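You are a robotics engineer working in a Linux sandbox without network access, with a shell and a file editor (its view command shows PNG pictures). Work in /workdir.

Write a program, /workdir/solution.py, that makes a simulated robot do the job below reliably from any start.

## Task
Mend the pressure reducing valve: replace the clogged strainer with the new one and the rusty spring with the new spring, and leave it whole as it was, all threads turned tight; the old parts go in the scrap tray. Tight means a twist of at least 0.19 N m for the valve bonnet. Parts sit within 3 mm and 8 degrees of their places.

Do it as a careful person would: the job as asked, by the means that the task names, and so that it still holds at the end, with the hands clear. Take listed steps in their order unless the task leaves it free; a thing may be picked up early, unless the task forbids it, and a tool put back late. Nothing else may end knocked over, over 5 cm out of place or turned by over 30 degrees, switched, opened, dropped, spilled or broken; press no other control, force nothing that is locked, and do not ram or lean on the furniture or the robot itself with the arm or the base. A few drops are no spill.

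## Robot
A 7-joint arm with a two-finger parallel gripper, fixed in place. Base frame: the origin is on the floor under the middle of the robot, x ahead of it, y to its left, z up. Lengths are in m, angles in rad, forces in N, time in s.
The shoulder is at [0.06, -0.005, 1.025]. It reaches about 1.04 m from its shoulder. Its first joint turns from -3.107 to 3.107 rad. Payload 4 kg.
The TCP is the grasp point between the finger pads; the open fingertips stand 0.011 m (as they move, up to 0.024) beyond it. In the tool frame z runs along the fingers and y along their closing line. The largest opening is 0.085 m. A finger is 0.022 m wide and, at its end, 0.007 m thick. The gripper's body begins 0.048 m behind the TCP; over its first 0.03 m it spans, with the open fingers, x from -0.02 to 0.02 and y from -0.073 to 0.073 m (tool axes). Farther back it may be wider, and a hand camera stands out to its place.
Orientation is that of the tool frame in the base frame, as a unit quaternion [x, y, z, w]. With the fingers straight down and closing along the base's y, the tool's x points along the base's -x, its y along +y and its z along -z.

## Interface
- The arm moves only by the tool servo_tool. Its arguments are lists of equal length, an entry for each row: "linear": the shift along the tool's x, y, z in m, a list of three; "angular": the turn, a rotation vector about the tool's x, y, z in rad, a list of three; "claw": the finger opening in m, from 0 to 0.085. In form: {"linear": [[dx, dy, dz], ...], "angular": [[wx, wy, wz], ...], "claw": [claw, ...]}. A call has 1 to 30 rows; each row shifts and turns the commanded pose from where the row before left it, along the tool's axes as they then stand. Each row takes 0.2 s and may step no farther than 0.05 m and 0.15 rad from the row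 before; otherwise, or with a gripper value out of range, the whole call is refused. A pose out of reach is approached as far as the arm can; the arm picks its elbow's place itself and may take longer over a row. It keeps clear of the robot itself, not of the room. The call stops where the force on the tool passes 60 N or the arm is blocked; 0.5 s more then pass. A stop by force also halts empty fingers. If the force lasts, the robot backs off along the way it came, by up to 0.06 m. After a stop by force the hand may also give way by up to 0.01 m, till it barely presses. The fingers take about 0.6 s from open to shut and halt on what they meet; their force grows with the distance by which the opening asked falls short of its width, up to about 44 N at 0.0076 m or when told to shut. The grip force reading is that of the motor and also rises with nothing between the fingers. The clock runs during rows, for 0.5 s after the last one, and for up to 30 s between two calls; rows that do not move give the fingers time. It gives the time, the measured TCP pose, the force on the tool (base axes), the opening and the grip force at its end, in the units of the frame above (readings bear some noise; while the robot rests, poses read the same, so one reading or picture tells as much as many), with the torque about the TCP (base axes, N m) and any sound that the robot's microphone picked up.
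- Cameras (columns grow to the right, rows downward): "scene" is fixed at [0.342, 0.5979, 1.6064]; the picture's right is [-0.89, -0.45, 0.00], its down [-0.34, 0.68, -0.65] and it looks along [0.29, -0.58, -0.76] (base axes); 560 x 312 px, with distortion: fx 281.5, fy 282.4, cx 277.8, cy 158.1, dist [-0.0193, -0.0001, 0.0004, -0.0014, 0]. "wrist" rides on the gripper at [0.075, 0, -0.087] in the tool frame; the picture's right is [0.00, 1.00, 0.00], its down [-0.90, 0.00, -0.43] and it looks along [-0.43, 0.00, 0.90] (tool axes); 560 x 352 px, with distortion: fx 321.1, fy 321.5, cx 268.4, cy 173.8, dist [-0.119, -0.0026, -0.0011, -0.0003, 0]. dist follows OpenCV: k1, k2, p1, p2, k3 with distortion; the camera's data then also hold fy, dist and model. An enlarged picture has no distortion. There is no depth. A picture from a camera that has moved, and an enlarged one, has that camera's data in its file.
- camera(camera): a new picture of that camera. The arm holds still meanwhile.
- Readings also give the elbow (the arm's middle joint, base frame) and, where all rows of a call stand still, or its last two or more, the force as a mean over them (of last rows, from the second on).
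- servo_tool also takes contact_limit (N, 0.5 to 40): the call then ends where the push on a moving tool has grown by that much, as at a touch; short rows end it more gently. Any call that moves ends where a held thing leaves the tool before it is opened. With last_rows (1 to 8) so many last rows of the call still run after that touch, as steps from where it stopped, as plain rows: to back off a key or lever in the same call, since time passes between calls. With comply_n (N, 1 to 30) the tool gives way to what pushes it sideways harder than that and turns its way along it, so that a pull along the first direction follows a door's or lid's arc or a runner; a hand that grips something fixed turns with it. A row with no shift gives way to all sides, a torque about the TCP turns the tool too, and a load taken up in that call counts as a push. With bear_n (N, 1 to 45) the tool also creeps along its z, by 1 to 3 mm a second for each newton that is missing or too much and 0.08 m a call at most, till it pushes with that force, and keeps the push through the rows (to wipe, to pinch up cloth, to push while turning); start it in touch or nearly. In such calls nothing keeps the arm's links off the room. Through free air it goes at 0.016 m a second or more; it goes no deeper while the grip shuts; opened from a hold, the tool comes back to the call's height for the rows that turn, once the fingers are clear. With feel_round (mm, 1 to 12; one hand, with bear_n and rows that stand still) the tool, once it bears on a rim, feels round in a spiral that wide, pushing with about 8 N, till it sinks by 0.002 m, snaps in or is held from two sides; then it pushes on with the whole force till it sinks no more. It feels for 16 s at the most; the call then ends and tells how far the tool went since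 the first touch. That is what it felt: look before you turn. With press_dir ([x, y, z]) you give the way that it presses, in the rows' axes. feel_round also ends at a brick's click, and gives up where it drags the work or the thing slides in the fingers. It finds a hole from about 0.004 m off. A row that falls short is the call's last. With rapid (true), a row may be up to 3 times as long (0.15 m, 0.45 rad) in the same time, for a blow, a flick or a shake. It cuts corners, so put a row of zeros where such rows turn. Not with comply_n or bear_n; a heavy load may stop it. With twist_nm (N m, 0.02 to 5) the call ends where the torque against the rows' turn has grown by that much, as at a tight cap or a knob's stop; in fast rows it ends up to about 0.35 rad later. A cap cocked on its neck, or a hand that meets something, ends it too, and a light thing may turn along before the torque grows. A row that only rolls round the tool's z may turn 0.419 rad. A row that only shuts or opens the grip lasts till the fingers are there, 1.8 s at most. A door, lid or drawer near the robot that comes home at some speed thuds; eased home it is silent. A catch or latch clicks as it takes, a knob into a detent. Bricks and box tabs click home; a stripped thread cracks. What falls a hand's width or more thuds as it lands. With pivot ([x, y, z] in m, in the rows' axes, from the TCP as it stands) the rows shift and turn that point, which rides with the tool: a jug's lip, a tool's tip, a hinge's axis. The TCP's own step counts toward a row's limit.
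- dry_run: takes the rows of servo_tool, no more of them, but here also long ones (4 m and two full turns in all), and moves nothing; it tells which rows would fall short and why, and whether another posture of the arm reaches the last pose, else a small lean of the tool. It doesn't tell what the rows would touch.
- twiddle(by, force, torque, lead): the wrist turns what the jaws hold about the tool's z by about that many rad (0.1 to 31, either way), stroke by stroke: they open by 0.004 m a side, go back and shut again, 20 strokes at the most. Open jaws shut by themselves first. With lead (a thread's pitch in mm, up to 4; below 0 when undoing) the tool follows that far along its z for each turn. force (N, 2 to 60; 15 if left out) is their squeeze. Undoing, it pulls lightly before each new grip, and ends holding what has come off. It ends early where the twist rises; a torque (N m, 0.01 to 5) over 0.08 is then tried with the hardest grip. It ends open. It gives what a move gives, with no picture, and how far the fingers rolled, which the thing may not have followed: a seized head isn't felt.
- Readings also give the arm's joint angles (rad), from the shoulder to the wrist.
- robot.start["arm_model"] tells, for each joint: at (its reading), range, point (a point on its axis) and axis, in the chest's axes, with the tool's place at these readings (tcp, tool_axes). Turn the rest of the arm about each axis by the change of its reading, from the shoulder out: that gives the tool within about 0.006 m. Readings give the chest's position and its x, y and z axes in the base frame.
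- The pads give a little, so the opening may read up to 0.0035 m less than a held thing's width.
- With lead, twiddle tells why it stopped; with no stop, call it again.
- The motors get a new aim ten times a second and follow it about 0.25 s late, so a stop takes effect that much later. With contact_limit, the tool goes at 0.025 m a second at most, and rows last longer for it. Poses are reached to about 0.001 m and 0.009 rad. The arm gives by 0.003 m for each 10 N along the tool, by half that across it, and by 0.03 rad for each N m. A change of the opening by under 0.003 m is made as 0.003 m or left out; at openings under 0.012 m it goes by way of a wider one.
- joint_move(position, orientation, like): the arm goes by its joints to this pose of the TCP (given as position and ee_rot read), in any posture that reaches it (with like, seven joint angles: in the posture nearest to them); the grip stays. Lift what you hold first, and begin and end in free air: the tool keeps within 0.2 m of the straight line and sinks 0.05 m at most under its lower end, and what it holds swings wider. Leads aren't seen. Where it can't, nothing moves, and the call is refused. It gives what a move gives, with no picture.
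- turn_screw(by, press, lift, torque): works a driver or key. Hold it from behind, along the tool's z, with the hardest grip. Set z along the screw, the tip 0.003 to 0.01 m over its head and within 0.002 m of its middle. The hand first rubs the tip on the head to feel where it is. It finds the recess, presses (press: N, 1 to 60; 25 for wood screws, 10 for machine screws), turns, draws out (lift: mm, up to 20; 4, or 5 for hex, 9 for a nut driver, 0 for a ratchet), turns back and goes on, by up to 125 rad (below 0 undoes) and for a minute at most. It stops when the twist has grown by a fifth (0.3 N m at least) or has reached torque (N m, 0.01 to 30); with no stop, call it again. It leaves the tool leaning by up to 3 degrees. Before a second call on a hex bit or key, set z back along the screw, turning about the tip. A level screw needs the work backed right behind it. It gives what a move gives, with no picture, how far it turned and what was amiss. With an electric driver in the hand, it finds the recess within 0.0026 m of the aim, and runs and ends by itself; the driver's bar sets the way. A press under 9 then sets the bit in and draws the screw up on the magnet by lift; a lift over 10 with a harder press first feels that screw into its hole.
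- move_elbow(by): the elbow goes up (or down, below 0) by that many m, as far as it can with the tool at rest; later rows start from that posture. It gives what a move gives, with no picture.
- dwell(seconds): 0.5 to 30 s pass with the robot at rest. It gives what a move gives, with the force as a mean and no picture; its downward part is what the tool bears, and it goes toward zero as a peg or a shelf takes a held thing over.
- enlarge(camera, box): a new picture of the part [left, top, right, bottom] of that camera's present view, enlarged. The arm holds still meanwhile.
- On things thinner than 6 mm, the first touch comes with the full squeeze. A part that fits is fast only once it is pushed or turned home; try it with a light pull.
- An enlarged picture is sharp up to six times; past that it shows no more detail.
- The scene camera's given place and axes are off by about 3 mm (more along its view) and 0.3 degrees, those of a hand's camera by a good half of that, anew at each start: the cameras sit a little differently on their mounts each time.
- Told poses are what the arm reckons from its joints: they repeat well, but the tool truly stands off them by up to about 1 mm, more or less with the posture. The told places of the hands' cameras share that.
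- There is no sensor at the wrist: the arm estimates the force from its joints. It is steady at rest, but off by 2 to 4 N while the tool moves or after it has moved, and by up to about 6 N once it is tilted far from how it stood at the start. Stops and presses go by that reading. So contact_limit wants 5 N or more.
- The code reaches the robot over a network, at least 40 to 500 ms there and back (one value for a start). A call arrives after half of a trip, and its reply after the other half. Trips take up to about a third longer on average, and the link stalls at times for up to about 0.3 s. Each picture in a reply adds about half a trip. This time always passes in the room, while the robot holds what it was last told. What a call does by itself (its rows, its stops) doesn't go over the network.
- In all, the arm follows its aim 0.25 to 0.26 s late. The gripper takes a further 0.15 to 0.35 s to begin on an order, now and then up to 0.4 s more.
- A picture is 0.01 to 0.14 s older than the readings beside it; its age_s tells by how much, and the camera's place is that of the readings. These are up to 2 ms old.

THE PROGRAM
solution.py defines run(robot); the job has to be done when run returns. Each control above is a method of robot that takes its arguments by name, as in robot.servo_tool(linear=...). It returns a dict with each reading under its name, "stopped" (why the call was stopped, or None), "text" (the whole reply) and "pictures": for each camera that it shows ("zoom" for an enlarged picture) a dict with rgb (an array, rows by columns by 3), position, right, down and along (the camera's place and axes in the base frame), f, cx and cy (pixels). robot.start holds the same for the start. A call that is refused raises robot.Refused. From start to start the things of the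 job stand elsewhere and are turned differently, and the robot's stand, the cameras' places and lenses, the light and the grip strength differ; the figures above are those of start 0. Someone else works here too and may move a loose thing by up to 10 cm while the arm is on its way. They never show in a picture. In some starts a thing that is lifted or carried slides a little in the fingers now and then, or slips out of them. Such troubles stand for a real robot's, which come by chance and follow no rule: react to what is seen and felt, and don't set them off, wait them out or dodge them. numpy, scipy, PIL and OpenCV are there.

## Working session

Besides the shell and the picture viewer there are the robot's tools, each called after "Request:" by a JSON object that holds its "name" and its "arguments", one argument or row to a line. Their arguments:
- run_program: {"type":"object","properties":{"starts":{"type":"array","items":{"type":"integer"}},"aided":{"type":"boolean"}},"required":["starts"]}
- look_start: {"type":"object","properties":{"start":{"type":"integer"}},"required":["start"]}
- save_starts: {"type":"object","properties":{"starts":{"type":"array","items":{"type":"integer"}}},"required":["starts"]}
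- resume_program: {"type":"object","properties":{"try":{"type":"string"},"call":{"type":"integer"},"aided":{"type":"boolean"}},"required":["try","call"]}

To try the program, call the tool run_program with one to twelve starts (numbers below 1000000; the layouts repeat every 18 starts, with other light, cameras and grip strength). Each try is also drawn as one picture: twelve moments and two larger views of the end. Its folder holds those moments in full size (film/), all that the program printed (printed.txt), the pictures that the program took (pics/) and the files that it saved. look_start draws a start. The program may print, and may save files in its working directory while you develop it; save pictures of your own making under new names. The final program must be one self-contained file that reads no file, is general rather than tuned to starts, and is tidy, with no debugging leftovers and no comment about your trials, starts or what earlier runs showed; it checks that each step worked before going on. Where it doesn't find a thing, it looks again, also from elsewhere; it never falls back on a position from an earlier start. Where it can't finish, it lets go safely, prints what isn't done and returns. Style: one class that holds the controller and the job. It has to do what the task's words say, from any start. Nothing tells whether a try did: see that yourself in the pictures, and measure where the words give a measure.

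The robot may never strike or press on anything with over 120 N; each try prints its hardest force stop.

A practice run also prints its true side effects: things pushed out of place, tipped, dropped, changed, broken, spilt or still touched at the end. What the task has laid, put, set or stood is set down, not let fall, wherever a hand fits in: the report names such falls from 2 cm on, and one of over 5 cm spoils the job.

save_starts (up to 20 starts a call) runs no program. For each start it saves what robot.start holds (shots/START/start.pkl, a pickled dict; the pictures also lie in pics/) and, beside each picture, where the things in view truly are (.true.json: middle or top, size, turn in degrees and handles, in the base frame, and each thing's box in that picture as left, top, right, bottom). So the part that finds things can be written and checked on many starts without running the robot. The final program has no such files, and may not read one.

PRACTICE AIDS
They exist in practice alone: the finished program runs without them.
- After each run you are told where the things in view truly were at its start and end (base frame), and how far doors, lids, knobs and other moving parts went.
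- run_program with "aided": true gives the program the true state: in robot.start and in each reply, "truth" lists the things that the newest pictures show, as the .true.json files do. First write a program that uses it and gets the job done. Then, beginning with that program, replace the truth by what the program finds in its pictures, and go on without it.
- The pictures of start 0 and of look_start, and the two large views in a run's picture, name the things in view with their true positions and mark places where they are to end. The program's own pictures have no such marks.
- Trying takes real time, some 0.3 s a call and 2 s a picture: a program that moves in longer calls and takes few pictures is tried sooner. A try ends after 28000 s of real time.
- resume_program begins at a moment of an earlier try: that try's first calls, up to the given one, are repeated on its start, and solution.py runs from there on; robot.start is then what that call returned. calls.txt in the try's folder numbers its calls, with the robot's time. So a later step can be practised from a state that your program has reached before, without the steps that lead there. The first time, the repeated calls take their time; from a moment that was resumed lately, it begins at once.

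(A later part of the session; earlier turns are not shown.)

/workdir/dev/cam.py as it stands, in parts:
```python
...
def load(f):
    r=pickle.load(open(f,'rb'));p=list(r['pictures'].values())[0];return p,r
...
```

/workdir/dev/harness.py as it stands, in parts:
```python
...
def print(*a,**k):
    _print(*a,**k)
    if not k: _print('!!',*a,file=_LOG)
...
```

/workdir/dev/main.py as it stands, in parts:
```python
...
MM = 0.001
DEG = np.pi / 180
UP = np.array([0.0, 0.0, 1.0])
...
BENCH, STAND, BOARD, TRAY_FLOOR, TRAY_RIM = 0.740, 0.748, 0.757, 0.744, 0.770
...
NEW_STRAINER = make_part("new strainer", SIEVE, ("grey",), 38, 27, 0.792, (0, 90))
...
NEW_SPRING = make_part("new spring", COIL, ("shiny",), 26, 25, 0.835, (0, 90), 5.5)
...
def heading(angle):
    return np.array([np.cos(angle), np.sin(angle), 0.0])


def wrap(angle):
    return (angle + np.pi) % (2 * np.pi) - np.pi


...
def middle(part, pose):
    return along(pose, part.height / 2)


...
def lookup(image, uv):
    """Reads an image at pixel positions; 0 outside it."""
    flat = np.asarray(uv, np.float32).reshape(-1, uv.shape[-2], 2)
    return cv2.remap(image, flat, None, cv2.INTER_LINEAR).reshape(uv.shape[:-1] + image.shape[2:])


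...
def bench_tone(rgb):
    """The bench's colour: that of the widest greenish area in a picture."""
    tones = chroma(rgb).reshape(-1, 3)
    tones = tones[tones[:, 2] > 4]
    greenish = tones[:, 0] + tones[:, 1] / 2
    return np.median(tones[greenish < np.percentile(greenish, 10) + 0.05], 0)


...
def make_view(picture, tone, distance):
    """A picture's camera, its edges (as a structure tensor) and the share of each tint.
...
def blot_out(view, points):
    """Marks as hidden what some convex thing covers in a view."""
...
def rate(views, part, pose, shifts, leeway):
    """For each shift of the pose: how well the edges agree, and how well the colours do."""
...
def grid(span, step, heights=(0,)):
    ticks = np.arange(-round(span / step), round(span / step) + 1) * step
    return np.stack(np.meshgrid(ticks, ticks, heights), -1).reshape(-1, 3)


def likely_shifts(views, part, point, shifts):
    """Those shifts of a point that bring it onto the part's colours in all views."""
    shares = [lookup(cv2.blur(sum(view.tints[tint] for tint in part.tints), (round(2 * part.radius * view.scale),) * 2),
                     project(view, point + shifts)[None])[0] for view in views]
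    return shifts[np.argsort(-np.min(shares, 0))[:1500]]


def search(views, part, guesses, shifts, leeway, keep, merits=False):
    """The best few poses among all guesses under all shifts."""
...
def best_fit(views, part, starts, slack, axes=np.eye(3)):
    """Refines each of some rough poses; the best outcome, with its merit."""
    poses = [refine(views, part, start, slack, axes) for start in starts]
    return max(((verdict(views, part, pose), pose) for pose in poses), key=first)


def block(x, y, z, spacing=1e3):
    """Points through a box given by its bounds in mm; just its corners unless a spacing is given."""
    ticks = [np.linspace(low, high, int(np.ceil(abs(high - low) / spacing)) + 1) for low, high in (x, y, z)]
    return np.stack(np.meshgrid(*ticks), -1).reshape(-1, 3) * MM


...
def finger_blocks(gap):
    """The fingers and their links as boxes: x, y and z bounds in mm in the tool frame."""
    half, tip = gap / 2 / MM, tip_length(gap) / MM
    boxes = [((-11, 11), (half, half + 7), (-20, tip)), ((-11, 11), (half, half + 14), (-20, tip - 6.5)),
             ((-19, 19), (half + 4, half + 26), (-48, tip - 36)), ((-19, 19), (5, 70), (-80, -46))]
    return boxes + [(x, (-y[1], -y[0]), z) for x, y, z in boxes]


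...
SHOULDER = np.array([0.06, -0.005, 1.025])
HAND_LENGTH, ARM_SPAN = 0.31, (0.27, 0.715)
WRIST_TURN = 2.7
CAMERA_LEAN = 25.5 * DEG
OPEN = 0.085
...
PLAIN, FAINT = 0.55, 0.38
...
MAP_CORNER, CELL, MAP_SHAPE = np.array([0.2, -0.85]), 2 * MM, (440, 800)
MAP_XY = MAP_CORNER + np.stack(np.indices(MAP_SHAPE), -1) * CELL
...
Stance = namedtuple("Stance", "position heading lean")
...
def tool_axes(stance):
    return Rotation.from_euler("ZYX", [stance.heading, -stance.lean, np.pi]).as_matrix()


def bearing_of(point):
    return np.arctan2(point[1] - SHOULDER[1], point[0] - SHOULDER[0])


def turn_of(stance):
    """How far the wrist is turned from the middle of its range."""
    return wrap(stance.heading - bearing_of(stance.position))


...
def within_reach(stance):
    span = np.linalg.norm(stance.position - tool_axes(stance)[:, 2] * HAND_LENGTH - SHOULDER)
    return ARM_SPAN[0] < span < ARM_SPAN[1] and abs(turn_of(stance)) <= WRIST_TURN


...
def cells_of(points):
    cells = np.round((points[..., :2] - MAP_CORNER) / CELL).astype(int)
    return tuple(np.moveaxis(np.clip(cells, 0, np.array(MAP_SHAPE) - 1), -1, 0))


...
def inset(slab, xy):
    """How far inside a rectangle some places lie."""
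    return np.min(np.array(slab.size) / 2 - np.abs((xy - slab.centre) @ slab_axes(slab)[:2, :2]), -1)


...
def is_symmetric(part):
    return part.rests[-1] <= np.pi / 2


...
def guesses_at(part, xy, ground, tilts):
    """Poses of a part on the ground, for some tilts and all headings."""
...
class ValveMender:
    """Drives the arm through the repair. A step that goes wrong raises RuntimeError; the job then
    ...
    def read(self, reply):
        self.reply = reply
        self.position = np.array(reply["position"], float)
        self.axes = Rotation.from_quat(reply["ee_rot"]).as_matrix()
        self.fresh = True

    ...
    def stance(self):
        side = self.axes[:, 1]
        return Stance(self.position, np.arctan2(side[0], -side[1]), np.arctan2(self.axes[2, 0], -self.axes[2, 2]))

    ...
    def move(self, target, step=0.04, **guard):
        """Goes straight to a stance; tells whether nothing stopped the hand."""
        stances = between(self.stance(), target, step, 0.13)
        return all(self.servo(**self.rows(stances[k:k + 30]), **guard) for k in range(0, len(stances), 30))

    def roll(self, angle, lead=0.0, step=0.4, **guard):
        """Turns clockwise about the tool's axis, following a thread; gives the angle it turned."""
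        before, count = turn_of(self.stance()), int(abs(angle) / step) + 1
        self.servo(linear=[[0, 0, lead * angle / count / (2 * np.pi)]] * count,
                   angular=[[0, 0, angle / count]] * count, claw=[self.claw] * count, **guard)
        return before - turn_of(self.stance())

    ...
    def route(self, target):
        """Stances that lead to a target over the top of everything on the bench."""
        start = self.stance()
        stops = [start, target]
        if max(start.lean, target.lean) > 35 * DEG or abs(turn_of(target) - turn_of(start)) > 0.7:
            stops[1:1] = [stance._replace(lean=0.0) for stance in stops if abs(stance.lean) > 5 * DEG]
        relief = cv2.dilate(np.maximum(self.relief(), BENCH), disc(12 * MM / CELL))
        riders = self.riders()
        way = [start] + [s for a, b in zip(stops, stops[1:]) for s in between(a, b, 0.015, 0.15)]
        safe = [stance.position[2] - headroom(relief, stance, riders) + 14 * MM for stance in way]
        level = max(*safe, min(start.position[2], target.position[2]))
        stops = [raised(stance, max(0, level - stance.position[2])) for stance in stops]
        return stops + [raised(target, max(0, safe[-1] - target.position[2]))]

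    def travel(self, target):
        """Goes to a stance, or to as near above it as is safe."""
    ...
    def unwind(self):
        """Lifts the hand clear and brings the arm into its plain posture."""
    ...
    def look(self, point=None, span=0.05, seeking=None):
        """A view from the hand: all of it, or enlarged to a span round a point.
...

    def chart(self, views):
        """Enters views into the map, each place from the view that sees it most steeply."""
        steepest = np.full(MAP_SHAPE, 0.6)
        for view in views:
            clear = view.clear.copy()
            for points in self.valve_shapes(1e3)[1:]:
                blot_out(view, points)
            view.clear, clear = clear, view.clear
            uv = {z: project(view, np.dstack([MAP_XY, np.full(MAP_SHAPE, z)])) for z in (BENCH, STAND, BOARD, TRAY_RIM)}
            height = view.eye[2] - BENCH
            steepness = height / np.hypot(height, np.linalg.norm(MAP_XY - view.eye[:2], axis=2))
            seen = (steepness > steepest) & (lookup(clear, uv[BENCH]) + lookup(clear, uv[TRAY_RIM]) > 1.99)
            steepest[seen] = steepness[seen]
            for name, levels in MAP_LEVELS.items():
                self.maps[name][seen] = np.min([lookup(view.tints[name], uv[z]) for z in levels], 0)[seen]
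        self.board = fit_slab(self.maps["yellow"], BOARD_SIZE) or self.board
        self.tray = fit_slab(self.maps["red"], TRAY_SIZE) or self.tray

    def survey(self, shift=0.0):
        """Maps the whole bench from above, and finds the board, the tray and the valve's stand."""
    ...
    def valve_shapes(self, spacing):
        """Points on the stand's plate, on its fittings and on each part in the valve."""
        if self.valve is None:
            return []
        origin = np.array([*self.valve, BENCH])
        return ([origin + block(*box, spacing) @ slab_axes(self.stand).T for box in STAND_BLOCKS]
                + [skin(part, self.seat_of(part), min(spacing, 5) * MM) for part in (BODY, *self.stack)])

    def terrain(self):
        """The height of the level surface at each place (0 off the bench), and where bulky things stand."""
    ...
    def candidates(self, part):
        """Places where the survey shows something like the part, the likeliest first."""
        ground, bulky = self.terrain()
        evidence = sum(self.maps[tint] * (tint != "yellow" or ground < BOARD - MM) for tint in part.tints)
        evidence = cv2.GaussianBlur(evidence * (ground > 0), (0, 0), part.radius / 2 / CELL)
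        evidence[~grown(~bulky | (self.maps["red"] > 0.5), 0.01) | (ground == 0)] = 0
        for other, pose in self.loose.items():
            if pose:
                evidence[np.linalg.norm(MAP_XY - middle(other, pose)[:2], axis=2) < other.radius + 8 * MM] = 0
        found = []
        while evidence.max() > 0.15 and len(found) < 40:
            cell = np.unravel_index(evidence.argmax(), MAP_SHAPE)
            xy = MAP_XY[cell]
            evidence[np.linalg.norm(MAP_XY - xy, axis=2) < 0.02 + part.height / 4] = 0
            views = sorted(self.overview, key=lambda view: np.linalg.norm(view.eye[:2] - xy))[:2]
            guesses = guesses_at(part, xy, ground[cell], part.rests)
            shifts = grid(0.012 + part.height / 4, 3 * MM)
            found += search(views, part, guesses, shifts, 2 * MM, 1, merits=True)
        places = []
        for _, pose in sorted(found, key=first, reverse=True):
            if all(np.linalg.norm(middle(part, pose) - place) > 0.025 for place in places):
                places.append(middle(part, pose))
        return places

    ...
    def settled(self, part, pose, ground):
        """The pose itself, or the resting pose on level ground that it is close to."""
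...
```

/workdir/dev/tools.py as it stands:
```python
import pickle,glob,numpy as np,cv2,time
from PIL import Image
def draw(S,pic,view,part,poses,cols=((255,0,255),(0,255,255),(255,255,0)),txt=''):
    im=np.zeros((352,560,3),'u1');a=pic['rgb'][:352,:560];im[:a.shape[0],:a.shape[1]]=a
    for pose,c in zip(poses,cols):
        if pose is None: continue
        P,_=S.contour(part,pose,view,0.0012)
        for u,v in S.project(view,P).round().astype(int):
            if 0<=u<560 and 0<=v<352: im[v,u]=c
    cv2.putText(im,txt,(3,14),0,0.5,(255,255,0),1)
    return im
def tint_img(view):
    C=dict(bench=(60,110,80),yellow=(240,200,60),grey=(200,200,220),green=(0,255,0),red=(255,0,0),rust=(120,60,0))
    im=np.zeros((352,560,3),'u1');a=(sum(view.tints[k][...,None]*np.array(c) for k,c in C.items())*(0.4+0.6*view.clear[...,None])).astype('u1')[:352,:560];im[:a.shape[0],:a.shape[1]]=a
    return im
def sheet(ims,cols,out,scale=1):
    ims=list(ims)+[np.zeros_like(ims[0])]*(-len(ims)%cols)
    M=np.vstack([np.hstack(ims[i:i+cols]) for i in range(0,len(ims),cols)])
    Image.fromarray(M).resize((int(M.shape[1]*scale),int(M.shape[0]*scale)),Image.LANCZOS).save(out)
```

```bash
cd /workdir/dev; cat > off.py <<'EOF'
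# offline fake job from saved survey data
from tools import *
import main as S
from main import *
class Fake:
    Refused=Exception
def job_from(f):
    d=pickle.load(open(f,'rb'));D=d['pics'];r=Fake();r.start=d['start']
    j=ValveMender(r);j.tone=bench_tone(D[1]['pic']['rgb']);T={}
    for e in D[:5]:
        for t in e['truth']: T[t['name']]=t
    j.overview=[];pics=[]
    for e in D[1:5]:
        v=make_view(e['pic'],j.tone,e['pic']['position'][2]-BENCH)
        R=Rotation.from_quat(e['rot']).as_matrix()
        for b in finger_blocks(e['gap']): blot_out(v,np.array(e['pos'])+block(*b)@R.T)
        j.overview.append(v);pics.append(e['pic'])
    j.travel=lambda *a:None;it=iter(list(j.overview));j.look=lambda *a:next(it)
    j.survey()
    return j,T,pics
FILES=sorted(glob.glob('../runs/01[89]_start*/data.pkl'))
EOF
cat > t6.py <<'EOF'
from off import *
import sys
for f in FILES[int(sys.argv[1])::2]:
    j,T,pics=job_from(f);out=f[17:19]
    for part in (NEW_STRAINER,NEW_SPRING):
        t0=time.time();c=np.array(T[part.name]['centre']);P=j.candidates(part)
        d=[np.linalg.norm(p[:2]-c[:2]) for p in P];k=int(np.argmin(d))
        views=sorted(j.overview,key=lambda v:np.linalg.norm(v.eye[:2]-c[:2]))[:2]
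        t=T[part.name]
        G=guesses_at(part,c,t['foot_top_z'][0],part.rests)
        g=search(views,part,G,grid(.006,.003),2*MM,1,merits=True)[0]
        e,col=rate(views,part,g[1],np.zeros((1,3)),2*MM)
        out+=' | %s rank %d/%d d %.0f merit %.2f e %.2f c %.2f tilt %d t%.0f'%(part.name,k,len(P),d[k]*1e3,g[0],e[0],col[0],t['tilt'],time.time()-t0)
    print(out,flush=True)
EOF
(python t6.py 0 > o0.txt & python t6.py 1 > o1.txt; wait); cat o0.txt o1.txt
```

```text
0/ | new strainer rank 0/26 d 206 merit 0.67 e 0.77 c 0.80 tilt 0 t6 | new spring rank 0/10 d 2 merit 0.31 e 0.63 c 0.30 tilt 0 t3
2/ | new strainer rank 0/25 d 199 merit 0.71 e 0.81 c 0.81 tilt 0 t7 | new spring rank 0/11 d 2 merit 0.36 e 0.58 c 0.47 tilt 0 t2
4/ | new strainer rank 0/25 d 3 merit 0.61 e 0.62 c 0.98 tilt 90 t6 | new spring rank 0/10 d 1 merit 0.27 e 0.64 c 0.23 tilt 0 t3
6/ | new strainer rank 0/26 d 221 merit 0.72 e 0.76 c 0.93 tilt 0 t6 | new spring rank 1/11 d 1 merit 0.23 e 0.60 c 0.19 tilt 0 t3
8/ | new strainer rank 0/26 d 227 merit 0.70 e 0.71 c 0.94 tilt 0 t6 | new spring rank 0/9 d 1 merit 0.31 e 0.63 c 0.30 tilt 0 t3
12 | new strainer rank 0/28 d 238 merit 0.76 e 0.78 c 0.95 tilt 0 t6 | new spring rank 0/12 d 1 merit 0.31 e 0.66 c 0.28 tilt 0 t3
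15 | new strainer rank 8/27 d 130 merit 0.71 e 0.83 c 0.79 tilt 0 t6 | new spring rank 0/9 d 1 merit 0.28 e 0.66 c 0.24 tilt 90 t2
9/ | new strainer rank 2/26 d 6 merit 0.67 e 0.71 c 0.90 tilt 0 t6 | new spring rank 1/11 d 5 merit 0.34 e 0.55 c 0.44 tilt 0 t3
1/ | new strainer rank 11/27 d 99 merit 0.68 e 0.70 c 0.96 tilt 0 t6 | new spring rank 1/11 d 4 merit 0.23 e 0.54 c 0.23 tilt 90 t2
3/ | new strainer rank 3/27 d 160 merit 0.67 e 0.77 c 0.79 tilt 0 t6 | new spring rank 0/10 d 3 merit 0.29 e 0.66 c 0.24 tilt 90 t3
5/ | new strainer rank 2/25 d 209 merit 0.72 e 0.84 c 0.78 tilt 0 t6 | new spring rank 3/9 d 3 merit 0.33 e 0.49 c 0.51 tilt 0 t2
7/ | new strainer rank 0/25 d 173 merit 0.76 e 0.79 c 0.95 tilt 0 t6 | new spring rank 4/11 d 7 merit 0.43 e 0.61 c 0.58 tilt 0 t3
10 | new strainer rank 0/21 d 164 merit 0.78 e 0.80 c 0.96 tilt 0 t6 | new spring rank 0/9 d 2 merit 0.35 e 0.53 c 0.52 tilt 0 t3
13 | new strainer rank 3/26 d 178 merit 0.74 e 0.82 c 0.85 tilt 0 t6 | new spring rank 0/11 d 1 merit 0.30 e 0.58 c 0.34 tilt 0 t3
17 | new strainer rank 1/27 d 192 merit 0.73 e 0.76 c 0.92 tilt 0 t6 | new spring rank 0/13 d 3 merit 0.31 e 0.69 c 0.26 tilt 0 t3
```

```bash
cd /workdir/dev; python - <<'EOF'
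s=open('main.py').read()
def rep(a,b,n=1):
    global s
    assert s.count(a)==n,(s.count(a),a)
    s=s.replace(a,b)
rep('''HAND_LENGTH, ARM_SPAN = 0.31, (0.27, 0.715)
WRIST_TURN = 2.7
''','''UPPER_ARM, FOREARM, HAND_LENGTH, ARM_SPAN = 0.421, 0.314, 0.31, (0.275, 0.715)
WRIST_BEND, WRIST_TURN = 1.95, 2.7
''')
rep('''    span = np.linalg.norm(stance.position - tool_axes(stance)[:, 2] * HAND_LENGTH - SHOULDER)
    return ARM_SPAN[0] < span < ARM_SPAN[1] and abs(turn_of(stance)) <= WRIST_TURN
''','''    """Whether the arm gets there with its elbow up."""
    fingers = tool_axes(stance)[:, 2]
    wrist = stance.position - fingers * HAND_LENGTH - SHOULDER
    span = np.linalg.norm(wrist)
    if not ARM_SPAN[0] < span < ARM_SPAN[1] or abs(turn_of(stance)) > WRIST_TURN:
        return False
    rise = np.arcsin(wrist[2] / span) - np.arccos((span ** 2 + FOREARM ** 2 - UPPER_ARM ** 2) / (2 * span * FOREARM))
    forearm = heading(np.arctan2(wrist[1], wrist[0])) * np.cos(rise) + UP * np.sin(rise)
    return forearm @ fingers > np.cos(WRIST_BEND)
''')
rep('''        if max(start.lean, target.lean) > 35 * DEG or abs(turn_of(target) - turn_of(start)) > 0.7:
            stops[1:1] = [stance._replace(lean=0.0) for stance in stops if abs(stance.lean) > 5 * DEG]
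''','''        if abs(wrap(target.heading - start.heading)) > 5 * DEG:
            stops[1:1] = [stance._replace(lean=20 * DEG) for stance in stops if stance.lean > 35 * DEG]
''')
rep('''            clear = view.clear.copy()
            for points in self.valve_shapes(1e3)[1:]:
                blot_out(view, points)
            view.clear, clear = clear, view.clear
''','''            self.hide_valve(view)
''')
rep('''(lookup(clear, uv[BENCH]) + lookup(clear, uv[TRAY_RIM]) > 1.99)''','''(lookup(view.clear, uv[BENCH]) * lookup(view.clear, uv[TRAY_RIM]) > 0.99)''')
rep('''    def chart(self, views):
''','''    def hide_valve(self, view):
        for points in self.valve_shapes(1e3)[1:]:
            blot_out(view, points)

    def chart(self, views):
''')
rep('''        evidence = sum(self.maps[tint] * (tint != "yellow" or ground < BOARD - MM) for tint in part.tints)
        evidence = cv2.GaussianBlur(evidence * (ground > 0), (0, 0), part.radius / 2 / CELL)
''','''        doubt = np.where(inset(self.stand, MAP_XY) > -0.01, 0.4, 1.0)
        evidence = sum(self.maps[tint] * (tint != "yellow" or ground < BOARD - MM) for tint in part.tints)
        evidence = cv2.GaussianBlur(evidence * doubt * (ground > 0), (0, 0), part.radius / 2 / CELL)
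        for view in self.overview:
            self.hide_valve(view)
''')
rep('''            found += search(views, part, guesses, shifts, 2 * MM, 1, merits=True)
''','''            [(score, pose)] = search(views, part, guesses, shifts, 2 * MM, 1, merits=True)
            found.append((score * doubt[cells_of(middle(part, pose))], pose))
''')
open('main.py','w').write(s)
EOF
(python t6.py 0 > o0.txt & python t6.py 1 > o1.txt; wait); cat o0.txt o1.txt
```

```text
0/ | new strainer rank 0/26 d 3 merit 0.67 e 0.77 c 0.80 tilt 0 t6 | new spring rank 0/4 d 2 merit 0.31 e 0.63 c 0.30 tilt 0 t1
2/ | new strainer rank 0/25 d 1 merit 0.71 e 0.81 c 0.81 tilt 0 t7 | new spring rank 0/6 d 2 merit 0.36 e 0.58 c 0.47 tilt 0 t2
4/ | new strainer rank 0/29 d 3 merit 0.61 e 0.62 c 0.98 tilt 90 t7 | new spring rank 0/5 d 1 merit 0.27 e 0.64 c 0.23 tilt 0 t1
6/ | new strainer rank 0/31 d 3 merit 0.72 e 0.76 c 0.93 tilt 0 t7 | new spring rank 1/4 d 1 merit 0.23 e 0.60 c 0.19 tilt 0 t1
8/ | new strainer rank 0/30 d 1 merit 0.70 e 0.71 c 0.94 tilt 0 t6 | new spring rank 0/4 d 1 merit 0.31 e 0.63 c 0.30 tilt 0 t1
12 | new strainer rank 0/28 d 4 merit 0.76 e 0.78 c 0.95 tilt 0 t7 | new spring rank 0/6 d 1 merit 0.31 e 0.66 c 0.28 tilt 0 t2
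15 | new strainer rank 0/26 d 1 merit 0.71 e 0.83 c 0.79 tilt 0 t6 | new spring rank 0/4 d 2 merit 0.28 e 0.66 c 0.24 tilt 90 t1
9/ | new strainer rank 0/29 d 5 merit 0.67 e 0.71 c 0.90 tilt 0 t6 | new spring rank 0/5 d 5 merit 0.34 e 0.55 c 0.44 tilt 0 t1
1/ | new strainer rank 0/25 d 3 merit 0.68 e 0.70 c 0.96 tilt 0 t6 | new spring rank 1/5 d 4 merit 0.23 e 0.54 c 0.23 tilt 90 t1
3/ | new strainer rank 0/28 d 0 merit 0.67 e 0.77 c 0.79 tilt 0 t7 | new spring rank 0/6 d 3 merit 0.29 e 0.66 c 0.24 tilt 90 t2
5/ | new strainer rank 0/25 d 4 merit 0.72 e 0.84 c 0.78 tilt 0 t7 | new spring rank 0/4 d 3 merit 0.33 e 0.49 c 0.51 tilt 0 t1
7/ | new strainer rank 0/25 d 1 merit 0.76 e 0.79 c 0.95 tilt 0 t7 | new spring rank 1/7 d 7 merit 0.43 e 0.61 c 0.58 tilt 0 t1
10 | new strainer rank 0/27 d 2 merit 0.78 e 0.80 c 0.96 tilt 0 t7 | new spring rank 0/4 d 2 merit 0.35 e 0.53 c 0.52 tilt 0 t1
13 | new strainer rank 0/27 d 1 merit 0.74 e 0.82 c 0.85 tilt 0 t7 | new spring rank 0/5 d 1 merit 0.30 e 0.58 c 0.34 tilt 0 t1
17 | new strainer rank 0/27 d 1 merit 0.73 e 0.76 c 0.92 tilt 0 t7 | new spring rank 0/8 d 3 merit 0.31 e 0.69 c 0.26 tilt 0 t2
```

```bash
cd /workdir/dev; cat > ed.py <<'EOF'
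class Ed:
    def __init__(s,f='/workdir/dev/main.py'): s.f=f;s.s=open(f).read()
    def rep(s,a,b,n=1):
        assert s.s.count(a)==n,(s.s.count(a),a)
        s.s=s.s.replace(a,b)
    def func(s,name,new):
        "replace a def (top-level or method) by new text"
        import re
        m=list(re.finditer(r'^( *)def %s\('%name,s.s,re.M));assert len(m)>=1,name
        m=m[0];ind=len(m.group(1));lines=s.s[m.start():].split('\n');k=1
        while k<len(lines) and (not lines[k].strip() or len(lines[k])-len(lines[k].lstrip())>ind): k+=1
        while not lines[k-1].strip(): k-=1
        end=m.start()+len('\n'.join(lines[:k]))
        s.s=s.s[:m.start()]+new.strip('\n')+s.s[end:] if new.strip() else s.s[:m.start()]+s.s[end:].lstrip('\n')
    def save(s):
        compile(s.s,s.f,'exec');open(s.f,'w').write(s.s)
        open('/workdir/solution.py','w').write(open('/workdir/dev/main.py').read()+open('/workdir/dev/harness.py').read())
EOF
python - <<'EOF'
from ed import Ed
e=Ed()
e.func('inspect','''
    def vantages(self, point):
        """Two stances from which the camera sees a point closely, from different sides."""
        options = []
        for turn, lean in product((0, 90, -90, 45, -45), (25, 0, 35, -15)):
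            stance = Stance(None, bearing_of(point) + turn * DEG, lean * DEG)
            eye = point - tool_axes(stance) @ self.mount[:, 2] * 0.22
            stance = stance._replace(position=eye - tool_axes(stance) @ self.mount[:, 3])
            if within_reach(stance):
                options.append((eye, stance))
        if not options:
            return []
        _, other = max(options, key=lambda option: min(np.linalg.norm(option[0] - options[0][0]), 0.09))
        return [options[0][1], other]

    def inspect(self, part, place):
        """Works out from two close views how a part lies near a place; gives its merit and pose."""
        ground, relief = self.terrain()[0], self.relief()
        level = max(float(ground[cells_of(place)]), BENCH)
        highest = max(level, relief[np.linalg.norm(MAP_XY - place[:2], axis=2) < 0.03].max())
        point, views = np.array([*place[:2], (level + highest) / 2 + part.radius]), []
        for stance in self.vantages(point):
            self.travel(stance)
            views.append(self.look(point, 0.05 + part.height / 3, part))
        best = (0.0, None)
        if not views:
            return best
        askew = np.arange(0, 91 if is_symmetric(part) else 181, 15) * DEG
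        for tilts, rises in ((part.rests, [0]), (askew, np.arange(0, highest - level + 8 * MM, 5 * MM))):
            shifts = likely_shifts(views, part, np.array([*place[:2], level + part.radius]),
                                   grid(0.015 + part.height / 5, 2.5 * MM, rises))
            starts = search(views, part, guesses_at(part, place, level, tilts), shifts, 1.6 * MM, 5)
            best = max(best, best_fit(views, part, starts, (9, 9, 3, 8, 8, 20)), key=first)
            if best[0] > PLAIN:
                break
        return best[0], best[1] and self.settled(part, best[1], ground)
''')
e.save()
EOF
```

```text
(no output)
```

Request:
{"name": "run_program", "arguments": {
  "starts": [2],
  "aided": true
}}

```text
start 2: the program ran to its end; ended at 384 s after 191 calls; force stops 0; side effects: none; picture: runs/022_start2/film.png
truly, at the start (base frame, m): new strainer middle [0.533, 0.127, 0.774], turned 102.0 degrees; new spring middle [0.47, 0.041, 0.777], turned 146.0 degrees; valve bonnet middle [0.565, -0.16, 0.853], turned -90.0 degrees; scrap top [0.575, 0.308, 0.744], turned -69.0 degrees; scrap tray middle [0.575, 0.308, 0.755], turned -69.0 degrees; spares board middle [0.57, 0.091, 0.748], turned -87.0 degrees
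truly, at the end (base frame, m): new strainer middle [0.533, 0.127, 0.774], turned 102.0 degrees; valve cartridge middle [0.568, -0.163, 0.825], turned -87.0 degrees; new spring middle [0.47, 0.041, 0.777], turned 146.0 degrees; spring plate middle [0.556, -0.334, 0.751], turned -106.0 degrees; valve bonnet middle [0.7, -0.178, 0.794], turned -157.0 degrees; clogged strainer middle [0.566, -0.161, 0.812], turned -90.0 degrees; rusty spring middle [0.572, -0.168, 0.857], turned 7.0 degrees; scrap top [0.575, 0.308, 0.744], turned -69.0 degrees; spares board middle [0.57, 0.091, 0.748], turned -87.0 degrees; reducing valve stand middle [0.565, -0.16, 0.775], turned -90.0 degrees
194 s: the rusty spring slipped out of the fingers
213 s: the valve cartridge does not sit in the valve
244 s: the clogged strainer does not sit in the valve
263 s: the valve's body does not show
296 s: the valve's body does not show
314 s: the valve's body does not show
346 s: the valve's body does not show
380 s: the valve's body does not show
Not done: the new strainer is not in the valve; the valve cartridge is not in the valve; the new spring is not in the valve; the spring plate is not in the valve; the valve bonnet is not in the valve; the rusty spring is not in the scrap tray; the clogged strainer is not in the scrap tray; the bonnet is not tightened
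```

```bash
cd /workdir; cut -c1-230 runs/022_start2/log.txt | head -90
```

```text
  #10 survey: spares board [0.8, -1.0] 0 scrap tray [-1.2, -0.3] -0 reducing valve stand [1.3, 1.5] 0
  #12 watch: valve bonnet 0.73 at [565.0, -160.2, 852.5] tilt 0 err [0.0, -0.2, -0.5] truetilt 0
  #14 watch: valve bonnet 0.67 at [565.8, -160.0, 852.5] tilt 0 err [0.8, -0.0, -0.5] truetilt 0
  #16 watch: valve bonnet 0.66 at [564.5, -160.5, 852.5] tilt 0 err [-0.5, -0.5, -0.5] truetilt 0
  #18 watch: valve bonnet 0.75 at [564.8, -159.2, 852.5] tilt 0 err [-0.2, 0.8, -0.5] truetilt 0
  #18 calibrate: [565.1, -159.8] off [-0.6, -0.2, 0.7]
#18 t41 find new strainer
  #18 candidates: new strainer 25 [[533.0, 125.0], [861.0, -481.0], [755.0, 259.0], [761.0, -119.0]] true [0.533, 0.127, 0.774] cpu 6
  #23 inspect: new strainer near [533.0, 125.0] 0.80 at [532.6, 126.5, 774.0] tilt 0 err [-0.4, -0.5, 0.0] truetilt 0
#23 t56 find new spring
  #23 candidates: new spring 5 [[469.0, 42.0], [790.0, -142.0], [871.0, -466.0], [760.0, 120.0]] true [0.47, 0.041, 0.777]
  #27 inspect: new spring near [469.0, 42.0] 0.76 at [468.6, 39.6, 777.0] tilt 0 err [-1.4, -1.4, 0.0] truetilt 0
#27 t62 remove valve bonnet
  #30 watch: valve bonnet 0.68 at [565.1, -159.8, 852.5] tilt 0 err [0.1, 0.2, -0.5] truetilt 0
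  #64 see_in_hand: 0.64 mid [0.2, -0.0, 24.2] pitch -0.5 (had [-0.2, 0.0, 25.6] -0.1) gap 43.5
  #65 plan_spot: [700.0, -178.0] turn 0 lean -0
  #69 see_in_hand: 0.61 mid [0.4, 0.0, 23.9] pitch -0.3 (had [0.3, 0.0, 25.8] -0.1) gap 43.5
  #69 check_hold: at [699.1, -178.6, 840.4] tilt 0 err [0.1, -0.6, 0.4] truetilt 0
  #69 plan_spot: [700.0, -178.0] turn 0 lean -0
    #72 servo_tool stop: stopped in row 5: the force on the tool changed by as much as was aske F [-0.3, 1.1, 1.0] M [0.02, -0.08, 0.01] gap 0.0435 
  let_go at [700.5, -177.8, 794.7] tilt 0 err [0.5, 0.2, -0.3] truetilt 0 F [-0.3, 1.1, 1.0]
  #77 watch: valve bonnet 0.73 at [699.6, -178.1, 794.5] tilt 0 err [-0.4, -0.1, 0.5] truetilt 0
#77 t160 remove spring plate
  #80 watch: spring plate 0.82 at [564.0, -160.0, 877.5] tilt 0 err [-1.0, -0.0, 0.5] truetilt 0
  #83 see_in_hand: 0.74 mid [-0.2, 0.2, 19.8] pitch 2.4 (had [-0.0, 0.0, 20.3] 0.2) gap 30.1
  #84 plan_spot: [556.0, -334.0] turn 0 lean 0
  #88 see_in_hand: 0.77 mid [0.6, 0.2, 18.6] pitch 2.2 (had [-0.1, 0.0, 20.3] 0.2) gap 30.1
  #88 check_hold: at [557.5, -334.7, 798.4] tilt 0 err [0.5, -0.7, 1.4] truetilt 0
  #88 plan_spot: [556.0, -334.0] turn 0 lean -0
    #91 servo_tool stop: stopped in row 5: the force on the tool changed by as much as was aske F [-0.5, 0.2, -0.5] M [0.16, 0.15, 0.01] gap 0.0301 
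  let_go at [556.7, -334.9, 752.9] tilt 0 err [0.7, 0.1, 0.9] truetilt 0 F [-0.5, 0.2, -0.5]
  #96 watch: spring plate 0.82 at [554.6, -333.8, 751.5] tilt 0 err [-1.4, 0.2, 0.5] truetilt 0
#96 t184 remove rusty spring
  #99 watch: rusty spring 0.83 at [564.5, -160.1, 855.0] tilt 0 err [-0.5, -0.1, 0.0] truetilt 0
  #102 see_in_hand: 0.75 mid [0.3, 0.2, 22.9] pitch -1.7 (had [1.0, 0.0, 22.7] -0.1) gap 25.0
    #103 servo_tool stop: stopped in row 3: the held thing left the tool; the commanded pose is  F [0.4, -1.3, -0.1] M [0.3, 0.09, 0.18] gap 0.0 
!! 194 s: the rusty spring slipped out of the fingers
#103 t194 recover
  #111 survey: spares board [0.8, 1.3] 0 scrap tray [-0.5, 1.2] -0 reducing valve stand [0.5, 0.0] 0
  #113 watch: valve cartridge 0.27 at [574.5, -164.5, 822.0] tilt 0 err [9.5, -4.5, -0.0] truetilt 0
!! 213 s: the valve cartridge does not sit in the valve
#113 t213 recover
    #114 short: from [565, -158, 894] h-17 l0 to [476, -450, 1140] h0 l26 got [529, -276, 993] h-10 l10 q [-3.06, -0.97, -1.52, 1.39, -1.15, 1.65, 1.17] 
    #115 short: from [529, -276, 993] h-10 l10 to [476, -450, 1140] h0 l26 got [529, -276, 993] h-10 l10 q [-3.06, -0.97, -1.52, 1.39, -1.15, 1.65, 1.17] 
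    #116 short: from [529, -276, 993] h-10 l10 to [529, -276, 1050] h-10 l10 got [529, -274, 1012] h-10 l10 q [-3.06, -0.93, -1.53, 1.35, -1.11, 1.66, 1.14] 
  #125 survey: spares board [0.8, 0.5] 0 scrap tray [-0.5, 0.5] -0 reducing valve stand [1.0, 0.0] 0
  #127 watch: clogged strainer 0.45 at [573.9, -162.7, 809.0] tilt 0 err [8.9, -2.7, -0.0] truetilt 0
!! 244 s: the clogged strainer does not sit in the valve
#127 t244 recover
  #135 survey: spares board [0.8, -0.2] 0 scrap tray [-1.2, 1.2] -0 reducing valve stand [1.3, 1.5] 0
  #137 watch: valve body 0.32 [567.3, -160.8, 790.0]
!! 263 s: the valve's body does not show
#137 t263 recover
    #138 short: from [565, -160, 853] h-17 l-0 to [476, -450, 1140] h0 l26 got [529, -278, 971] h-10 l10 q [-3.06, -0.96, -1.59, 1.43, -1.13, 1.57, 1.2] 
    #139 short: from [529, -278, 971] h-10 l10 to [476, -450, 1140] h0 l26 got [529, -278, 972] h-10 l10 q [-3.06, -0.99, -1.54, 1.43, -1.17, 1.61, 1.21] 
    #140 short: from [529, -278, 972] h-10 l10 to [529, -278, 1050] h-10 l10 got [528, -276, 1002] h-10 l11 q [-3.06, -0.91, -1.58, 1.39, -1.09, 1.6, 1.16] 
  #149 survey: spares board [0.8, -0.2] 0 scrap tray [-0.5, 0.5] -2 reducing valve stand [1.0, 2.3] 0
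  #151 watch: valve body 0.31 [566.8, -160.0, 790.0]
!! 296 s: the valve's body does not show
#151 t296 recover
  #159 survey: spares board [0.8, -0.2] 0 scrap tray [-1.2, 1.2] -1 reducing valve stand [1.0, 1.5] 0
  #161 watch: valve body 0.32 [567.0, -160.0, 790.0]
!! 314 s: the valve's body does not show
#161 t314 recover
    #162 short: from [567, -158, 854] h-17 l0 to [476, -450, 1140] h0 l26 got [528, -279, 974] h-10 l11 q [-3.06, -1.0, -1.52, 1.44, -1.19, 1.62, 1.22] 
    #163 short: from [528, -279, 974] h-10 l11 to [476, -450, 1140] h0 l26 got [528, -279, 976] h-10 l11 q [-3.06, -1.01, -1.5, 1.43, -1.2, 1.64, 1.22] 
    #164 short: from [528, -279, 976] h-10 l11 to [528, -279, 1050] h-10 l11 got [529, -277, 1001] h-9 l11 q [-3.06, -0.89, -1.61, 1.4, -1.07, 1.56, 1.16] 
  #173 survey: spares board [0.8, -0.2] 0 scrap tray [-1.2, 0.5] -1 reducing valve stand [1.0, 2.3] 0
  #175 watch: valve body 0.30 [567.0, -160.9, 790.0]
!! 346 s: the valve's body does not show
#175 t346 recover
  #183 survey: spares board [0.8, -0.2] 0 scrap tray [-1.2, 1.2] -1 reducing valve stand [1.0, 1.5] 0
    #184 short: from [475, 390, 1139] h-0 l25 to [565, -160, 855] h-17 l0 got [567, -157, 869] h-17 l1 q [-3.0, -0.84, -2.24, 1.46, -0.69, 1.16, 0.56] 
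    #185 short: from [567, -157, 869] h-17 l1 to [565, -160, 855] h-17 l0 got [567, -164, 862] h-17 l1 q [-3.01, -0.86, -2.24, 1.45, -0.7, 1.16, 0.57] 
    #186 short: from [567, -164, 862] h-17 l1 to [567, -164, 1050] h-17 l1 got [570, -166, 1028] h-17 l-1 q [-3.07, -0.72, -2.17, 1.1, -0.59, 1.6, 0.45] 
  #189 watch: valve body 0.27 [568.9, -161.4, 790.0]
!! 380 s: the valve's body does not show
!! Not done: the new strainer is not in the valve; the valve cartridge is not in the valve; the new spring is not in the valve; the spring plate is not in the valve; the valve bonnet is not in the valve; the rusty spring is not in
cpu 38.695746993
END new strainer [0.533, 0.127, 0.774] 0
END new spring [0.47, 0.041, 0.777] 0
END valve bonnet [0.7, -0.178, 0.794] 0
END scrap tray [0.575, 0.308, 0.755] 0
END spares board [0.57, 0.091, 0.748] 0
END reducing valve stand [0.565, -0.16, 0.775] 0
END reducing valve leaflet [0.835, 0.075, 0.873] 0
END valve cartridge [0.568, -0.163, 0.825] 9
END clogged strainer [0.566, -0.161, 0.812] 9
END rusty spring [0.572, -0.168, 0.857] 9
END spring plate [0.556, -0.334, 0.751] 0
```

View /workdir/runs/022_start2/film.png

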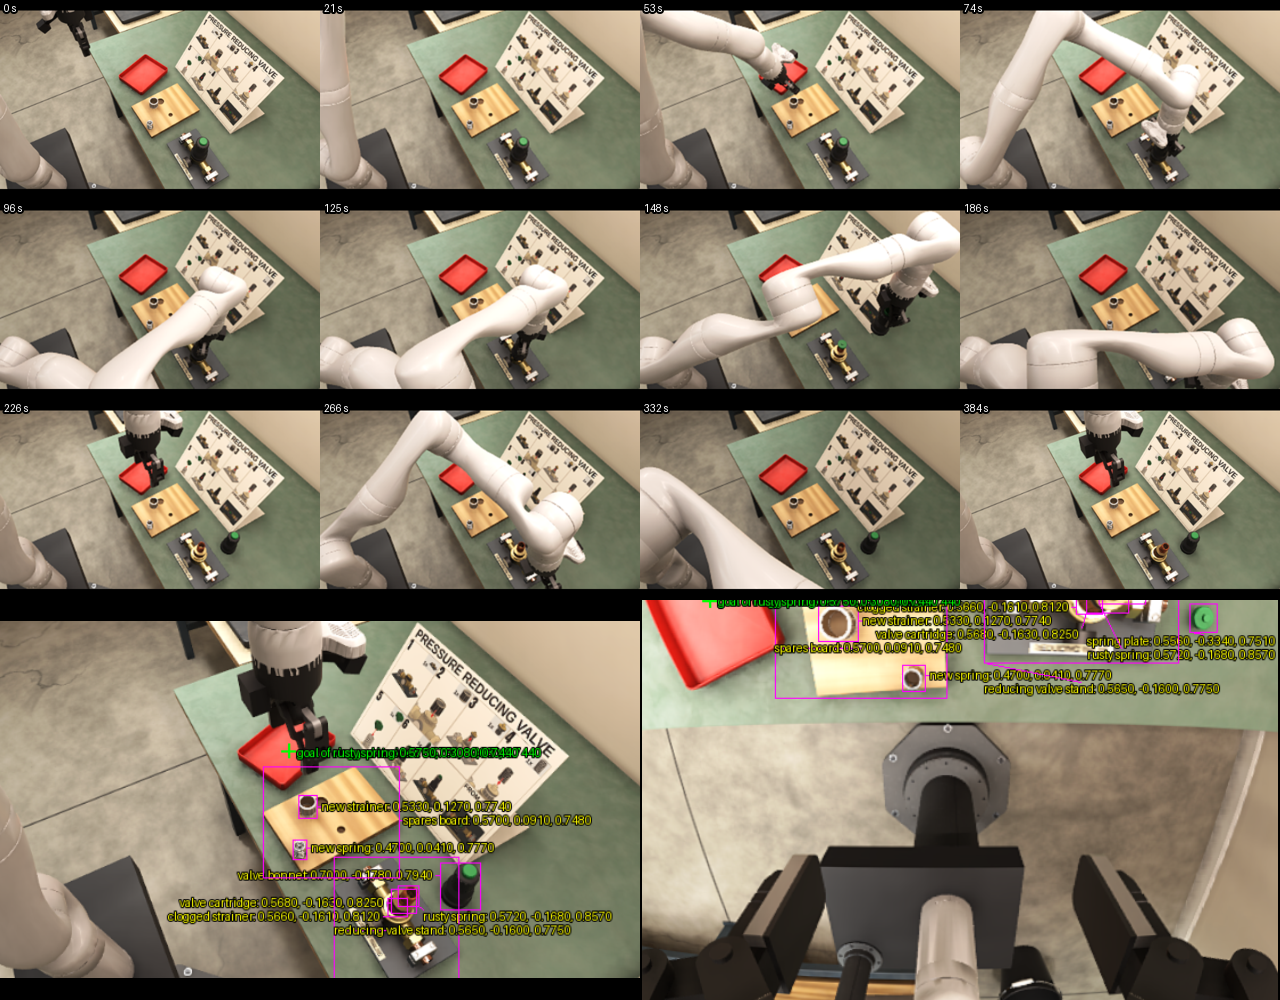

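```bash
cd /workdir/dev; cat > x1.py <<'EOF'

def run(robot):
    j=ValveMender(robot)
    def q(t): print(t,np.round(j.reply['joint angles'],2).tolist(),np.round(j.reply['elbow'],2).tolist(),'%.0f'%j.reply['time'])
    for (x,y),amp in (((.565,-.16),2.7),((.565,-.16),2.0),((.565,-.16),1.5),((.7,-.2),2.7),((.7,-.2),2.0)):
        j.unwind()
        p=np.array([x,y,0.95]);j.move(Stance(p,bearing_of(p),0));q('start %.1f'%amp)
        for k in range(3):
            j.roll(turn_of(j.stance())+amp);
            if k!=1:q(' -')
            j.roll(turn_of(j.stance())-amp)
            if k!=1:q(' +')
        j.roll(turn_of(j.stance()));q(' 0')
        try: j.read(robot.move_elbow(by=0.3));q(' elbow');print(j.reply['text'][:150])
        except Exception as e: print(e)
EOF
cat main.py x1.py > ../solution.py
```

```text
(no output)
```

Request:
{"name": "run_program", "arguments": {
  "starts": [2],
  "aided": true
}}

```text
start 2: the program ran to its end; ended at 181 s after 55 calls; force stops 0; side effects: none; picture: runs/023_start2/film.png
truly, at the start (base frame, m): new strainer middle [0.533, 0.127, 0.774], turned 102.0 degrees; new spring middle [0.47, 0.041, 0.777], turned 146.0 degrees; valve bonnet middle [0.565, -0.16, 0.853], turned -90.0 degrees; scrap top [0.575, 0.308, 0.744], turned -69.0 degrees; scrap tray middle [0.575, 0.308, 0.755], turned -69.0 degrees; spares board middle [0.57, 0.091, 0.748], turned -87.0 degrees
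truly, at the end (base frame, m): new strainer middle [0.533, 0.127, 0.774], turned 102.0 degrees; new spring middle [0.47, 0.041, 0.777], turned 146.0 degrees; valve bonnet middle [0.565, -0.16, 0.853], turned -90.0 degrees; scrap top [0.575, 0.308, 0.744], turned -69.0 degrees; reducing valve stand middle [0.565, -0.16, 0.775], turned -90.0 degrees; reducing valve leaflet middle [0.835, 0.075, 0.873], turned -89.0 degrees; spares board middle [0.57, 0.091, 0.748], turned -87.0 degrees
[0.39, 0.1, 1.26] 52
 + [-0.89, 1.03, -1.43, 1.32, 1.01, 1.59, 1.31] [0.28, -0.28, 1.25] 55
 - [0.31, 0.88, 1.3, 1.37, -0.84, 1.49, -1.37] [0.38, 0.09, 1.29] 67
 + [-0.86, 0.9, -1.2, 1.32, 0.82, 1.45, 1.42] [0.27, -0.25, 1.29] 71
 0 [-0.12, 0.6, 0.34, 1.35, -0.2, 1.22, 0.17] [0.3, -0.03, 1.37] 73
 elbow [-0.12, 0.61, 0.34, 1.35, -0.2, 1.22, 0.17] [0.3, -0.03, 1.37] 74
time: 74.3
position: [0.5648, -0.1607, 0.9494]
ee_rot: [0.989, -0.148, 0.0, 0.0]
force: [0.1, -1.9, -1.1]
moment: [0.38, 0.04, 0.01]
finger_gap: 0.085
start 1.5 [-0.24, 0.6, 0.13, 1.34, -0.08, 1.22, 0.07] [0.29, -0.06, 1.37] 80
 - [0.31, 0.89, 1.32, 1.37, -0.85, 1.5, -0.85] [0.38, 0.09, 1.29] 82
 + [-0.83, 0.84, -1.08, 1.32, 0.74, 1.4, 0.98] [0.26, -0.23, 1.31] 84
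 - [0.31, 0.89, 1.31, 1.36, -0.85, 1.51, -0.86] [0.38, 0.09, 1.28] 94
 + [-0.83, 0.84, -1.08, 1.32, 0.74, 1.4, 0.97] [0.26, -0.23, 1.31] 97
 0 [-0.24, 0.6, 0.12, 1.34, -0.07, 1.21, 0.07] [0.29, -0.06, 1.37] 99
 elbow [-0.24, 0.6, 0.12, 1.34, -0.07, 1.21, 0.07] [0.29, -0.06, 1.37] 100
time: 100.3
position: [0.5639, -0.1607, 0.9499]
ee_rot: [0.989, -0.149, -0.002, 0.0]
force: [-0.8, 1.5, 0.0]
moment: [-0.34, -0.26, -0.03]
finger_gap:
start 2.7 [-0.28, 1.01, 0.12, 0.52, -0.1, 1.61, 0.04] [0.4, -0.1, 1.25] 106
 - [-0.14, 1.05, 0.74, 0.54, -0.63, 1.68, -2.5] [0.42, -0.06, 1.23] 110
 + [-0.46, 1.09, -0.75, 0.51, 0.65, 1.66, 2.52] [0.39, -0.17, 1.23] 116
 - [-0.12, 1.05, 0.81, 0.55, -0.69, 1.68, -2.49] [0.42, -0.05, 1.23] 133
 + [-0.44, 1.07, -0.68, 0.51, 0.58, 1.65, 2.54] [0.39, -0.16, 1.23] 139
 0 [-0.19, 1.02, 0.5, 0.54, -0.43, 1.63, 0.13] [0.41, -0.07, 1.24] 142
 elbow [-0.25, 1.01, 0.25, 0.53, -0.22, 1.61, 0.07] [0.4, -0.09, 1.25] 144
time: 143.7
position: [0.7004, -0.1994, 0.9496]
ee_rot: [0.989, -0.15, 0.001, -0.004]
force: [-1.4, -0.6, -0.5]
moment: [0.05, -0.19, 0.12]
finger_gap
start 2.0 [-0.27, 1.0, 0.14, 0.53, -0.12, 1.61, 0.05] [0.4, -0.1, 1.25] 152
 - [-0.15, 1.03, 0.65, 0.56, -0.55, 1.65, -1.83] [0.42, -0.06, 1.24] 155
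 + [-0.44, 1.06, -0.61, 0.52, 0.53, 1.64, 1.86] [0.39, -0.16, 1.24] 159
 - [-0.18, 1.02, 0.52, 0.54, -0.43, 1.63, -1.86] [0.41, -0.07, 1.24] 173
 + [-0.43, 1.05, -0.57, 0.52, 0.49, 1.63, 1.87] [0.39, -0.16, 1.24] 177
 0 [-0.16, 1.03, 0.64, 0.54, -0.54, 1.66, 0.16] [0.42, -0.06, 1.24] 180
 elbow [-0.2, 1.02, 0.44, 0.54, -0.37, 1.63, 0.12] [0.41, -0.08, 1.24] 181
time: 181.1
position: [0.6988, -0.2019, 0.9506]
ee_rot: [0.988, -0.152, 0.0, 0.001]
force: [0.1, -0.4, -0.5]
moment: [0.32, 0.15, 0.09]
finger_gap: 0.
```

```bash
cd /workdir; head -22 runs/023_start2/printed.txt | cut -c1-150; sed -n 28,104p runs/022_start2/calls.txt | tr '\n' ';' | sed 's/servo_tool/S/g'
```

```text
start 2.7 [-0.24, 0.59, 0.12, 1.35, -0.07, 1.2, 0.07] [0.29, -0.06, 1.37] 11
 - [0.31, 0.88, 1.32, 1.38, -0.86, 1.5, -2.05] [0.38, 0.09, 1.29] 14
 + [-0.87, 0.9, -1.22, 1.32, 0.83, 1.45, 2.12] [0.26, -0.25, 1.29] 19
 - [0.34, 0.95, 1.44, 1.38, -0.95, 1.57, -2.0] [0.39, 0.1, 1.26] 35
 + [-0.87, 0.91, -1.23, 1.32, 0.85, 1.46, 2.12] [0.27, -0.26, 1.29] 40
 0 [0.18, 0.71, 0.9, 1.36, -0.55, 1.32, 0.42] [0.34, 0.04, 1.34] 42
 elbow [-0.04, 0.62, 0.46, 1.36, -0.27, 1.23, 0.22] [0.3, -0.02, 1.37] 44
time: 44.0
position: [0.5656, -0.1609, 0.9511]
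ee_rot: [0.988, -0.153, 0.001, 0.002]
force: [0.2, 0.5, -0.7]
moment: [-0.07, 0.22, 0.01]
finger_gap: 0
start 2.0 [-0.24, 0.6, 0.13, 1.34, -0.08, 1.21, 0.07] [0.29, -0.06, 1.37] 50
 - [0.33, 0.96, 1.44, 1.37, -0.94, 1.58, -1.3] [0.39, 0.1, 1.26] 52
 + [-0.89, 1.03, -1.43, 1.32, 1.01, 1.59, 1.31] [0.28, -0.28, 1.25] 55
 - [0.31, 0.88, 1.3, 1.37, -0.84, 1.49, -1.37] [0.38, 0.09, 1.29] 67
 + [-0.86, 0.9, -1.2, 1.32, 0.82, 1.45, 1.42] [0.27, -0.25, 1.29] 71
 0 [-0.12, 0.6, 0.34, 1.35, -0.2, 1.22, 0.17] [0.3, -0.03, 1.37] 73
 elbow [-0.12, 0.61, 0.34, 1.35, -0.2, 1.22, 0.17] [0.3, -0.03, 1.37] 74
time: 74.3
position: [0.5648, -0.1607, 0.9494]
28 64.2 s S;29 66.0 s S;30 66.2 s enlarge;31 70.1 s S;32 70.9 s S;33 73.8 s S;34 73.9 s camera;35 74.9 s S;36 76.8 s S;37 82.0 s S;38 83.2 s S;39 88.3 s S;40 88.4 s camera;41 89.4 s S;42 91.2 s S;43 96.2 s S;44 97.5 s S;45 102.6 s S;46 102.8 s camera;47 103.7 s S;48 105.5 s S;49 110.6 s S;50 111.9 s S;51 117.1 s S;52 117.2 s camera;53 118.1 s S;54 120.2 s S;55 125.3 s S;56 126.5 s S;57 131.2 s S;58 131.4 s camera;59 132.3 s S;60 134.3 s S;61 138.8 s S;62 140.0 s S;63 140.9 s S;64 141.0 s enlarge;65 143.6 s S;66 148.4 s S;67 149.8 s S;68 149.9 s enlarge;69 150.6 s enlarge;70 152.5 s S;71 153.3 s S;72 155.1 s S;73 156.4 s S;74 157.8 s S;75 159.0 s S;76 159.8 s S;77 160.0 s enlarge;78 161.8 s S;79 164.0 s S;80 164.2 s enlarge;81 166.8 s S;82 168.6 s S;83 168.8 s enlarge;84 170.2 s S;85 172.9 s S;86 174.9 s S;87 175.1 s enlarge;88 175.8 s enlarge;89 177.5 s S;90 178.4 s S;91 180.1 s S;92 181.4 s S;93 182.7 s S;94 183.7 s S;95 184.5 s S;96 184.7 s enlarge;97 186.5 s S;98 188.1 s S;99 188.3 s enlarge;100 190.8 s S;101 192.6 s S;102 192.8 s enlarge;103 194.5 s S;104 197.5 s S;
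```

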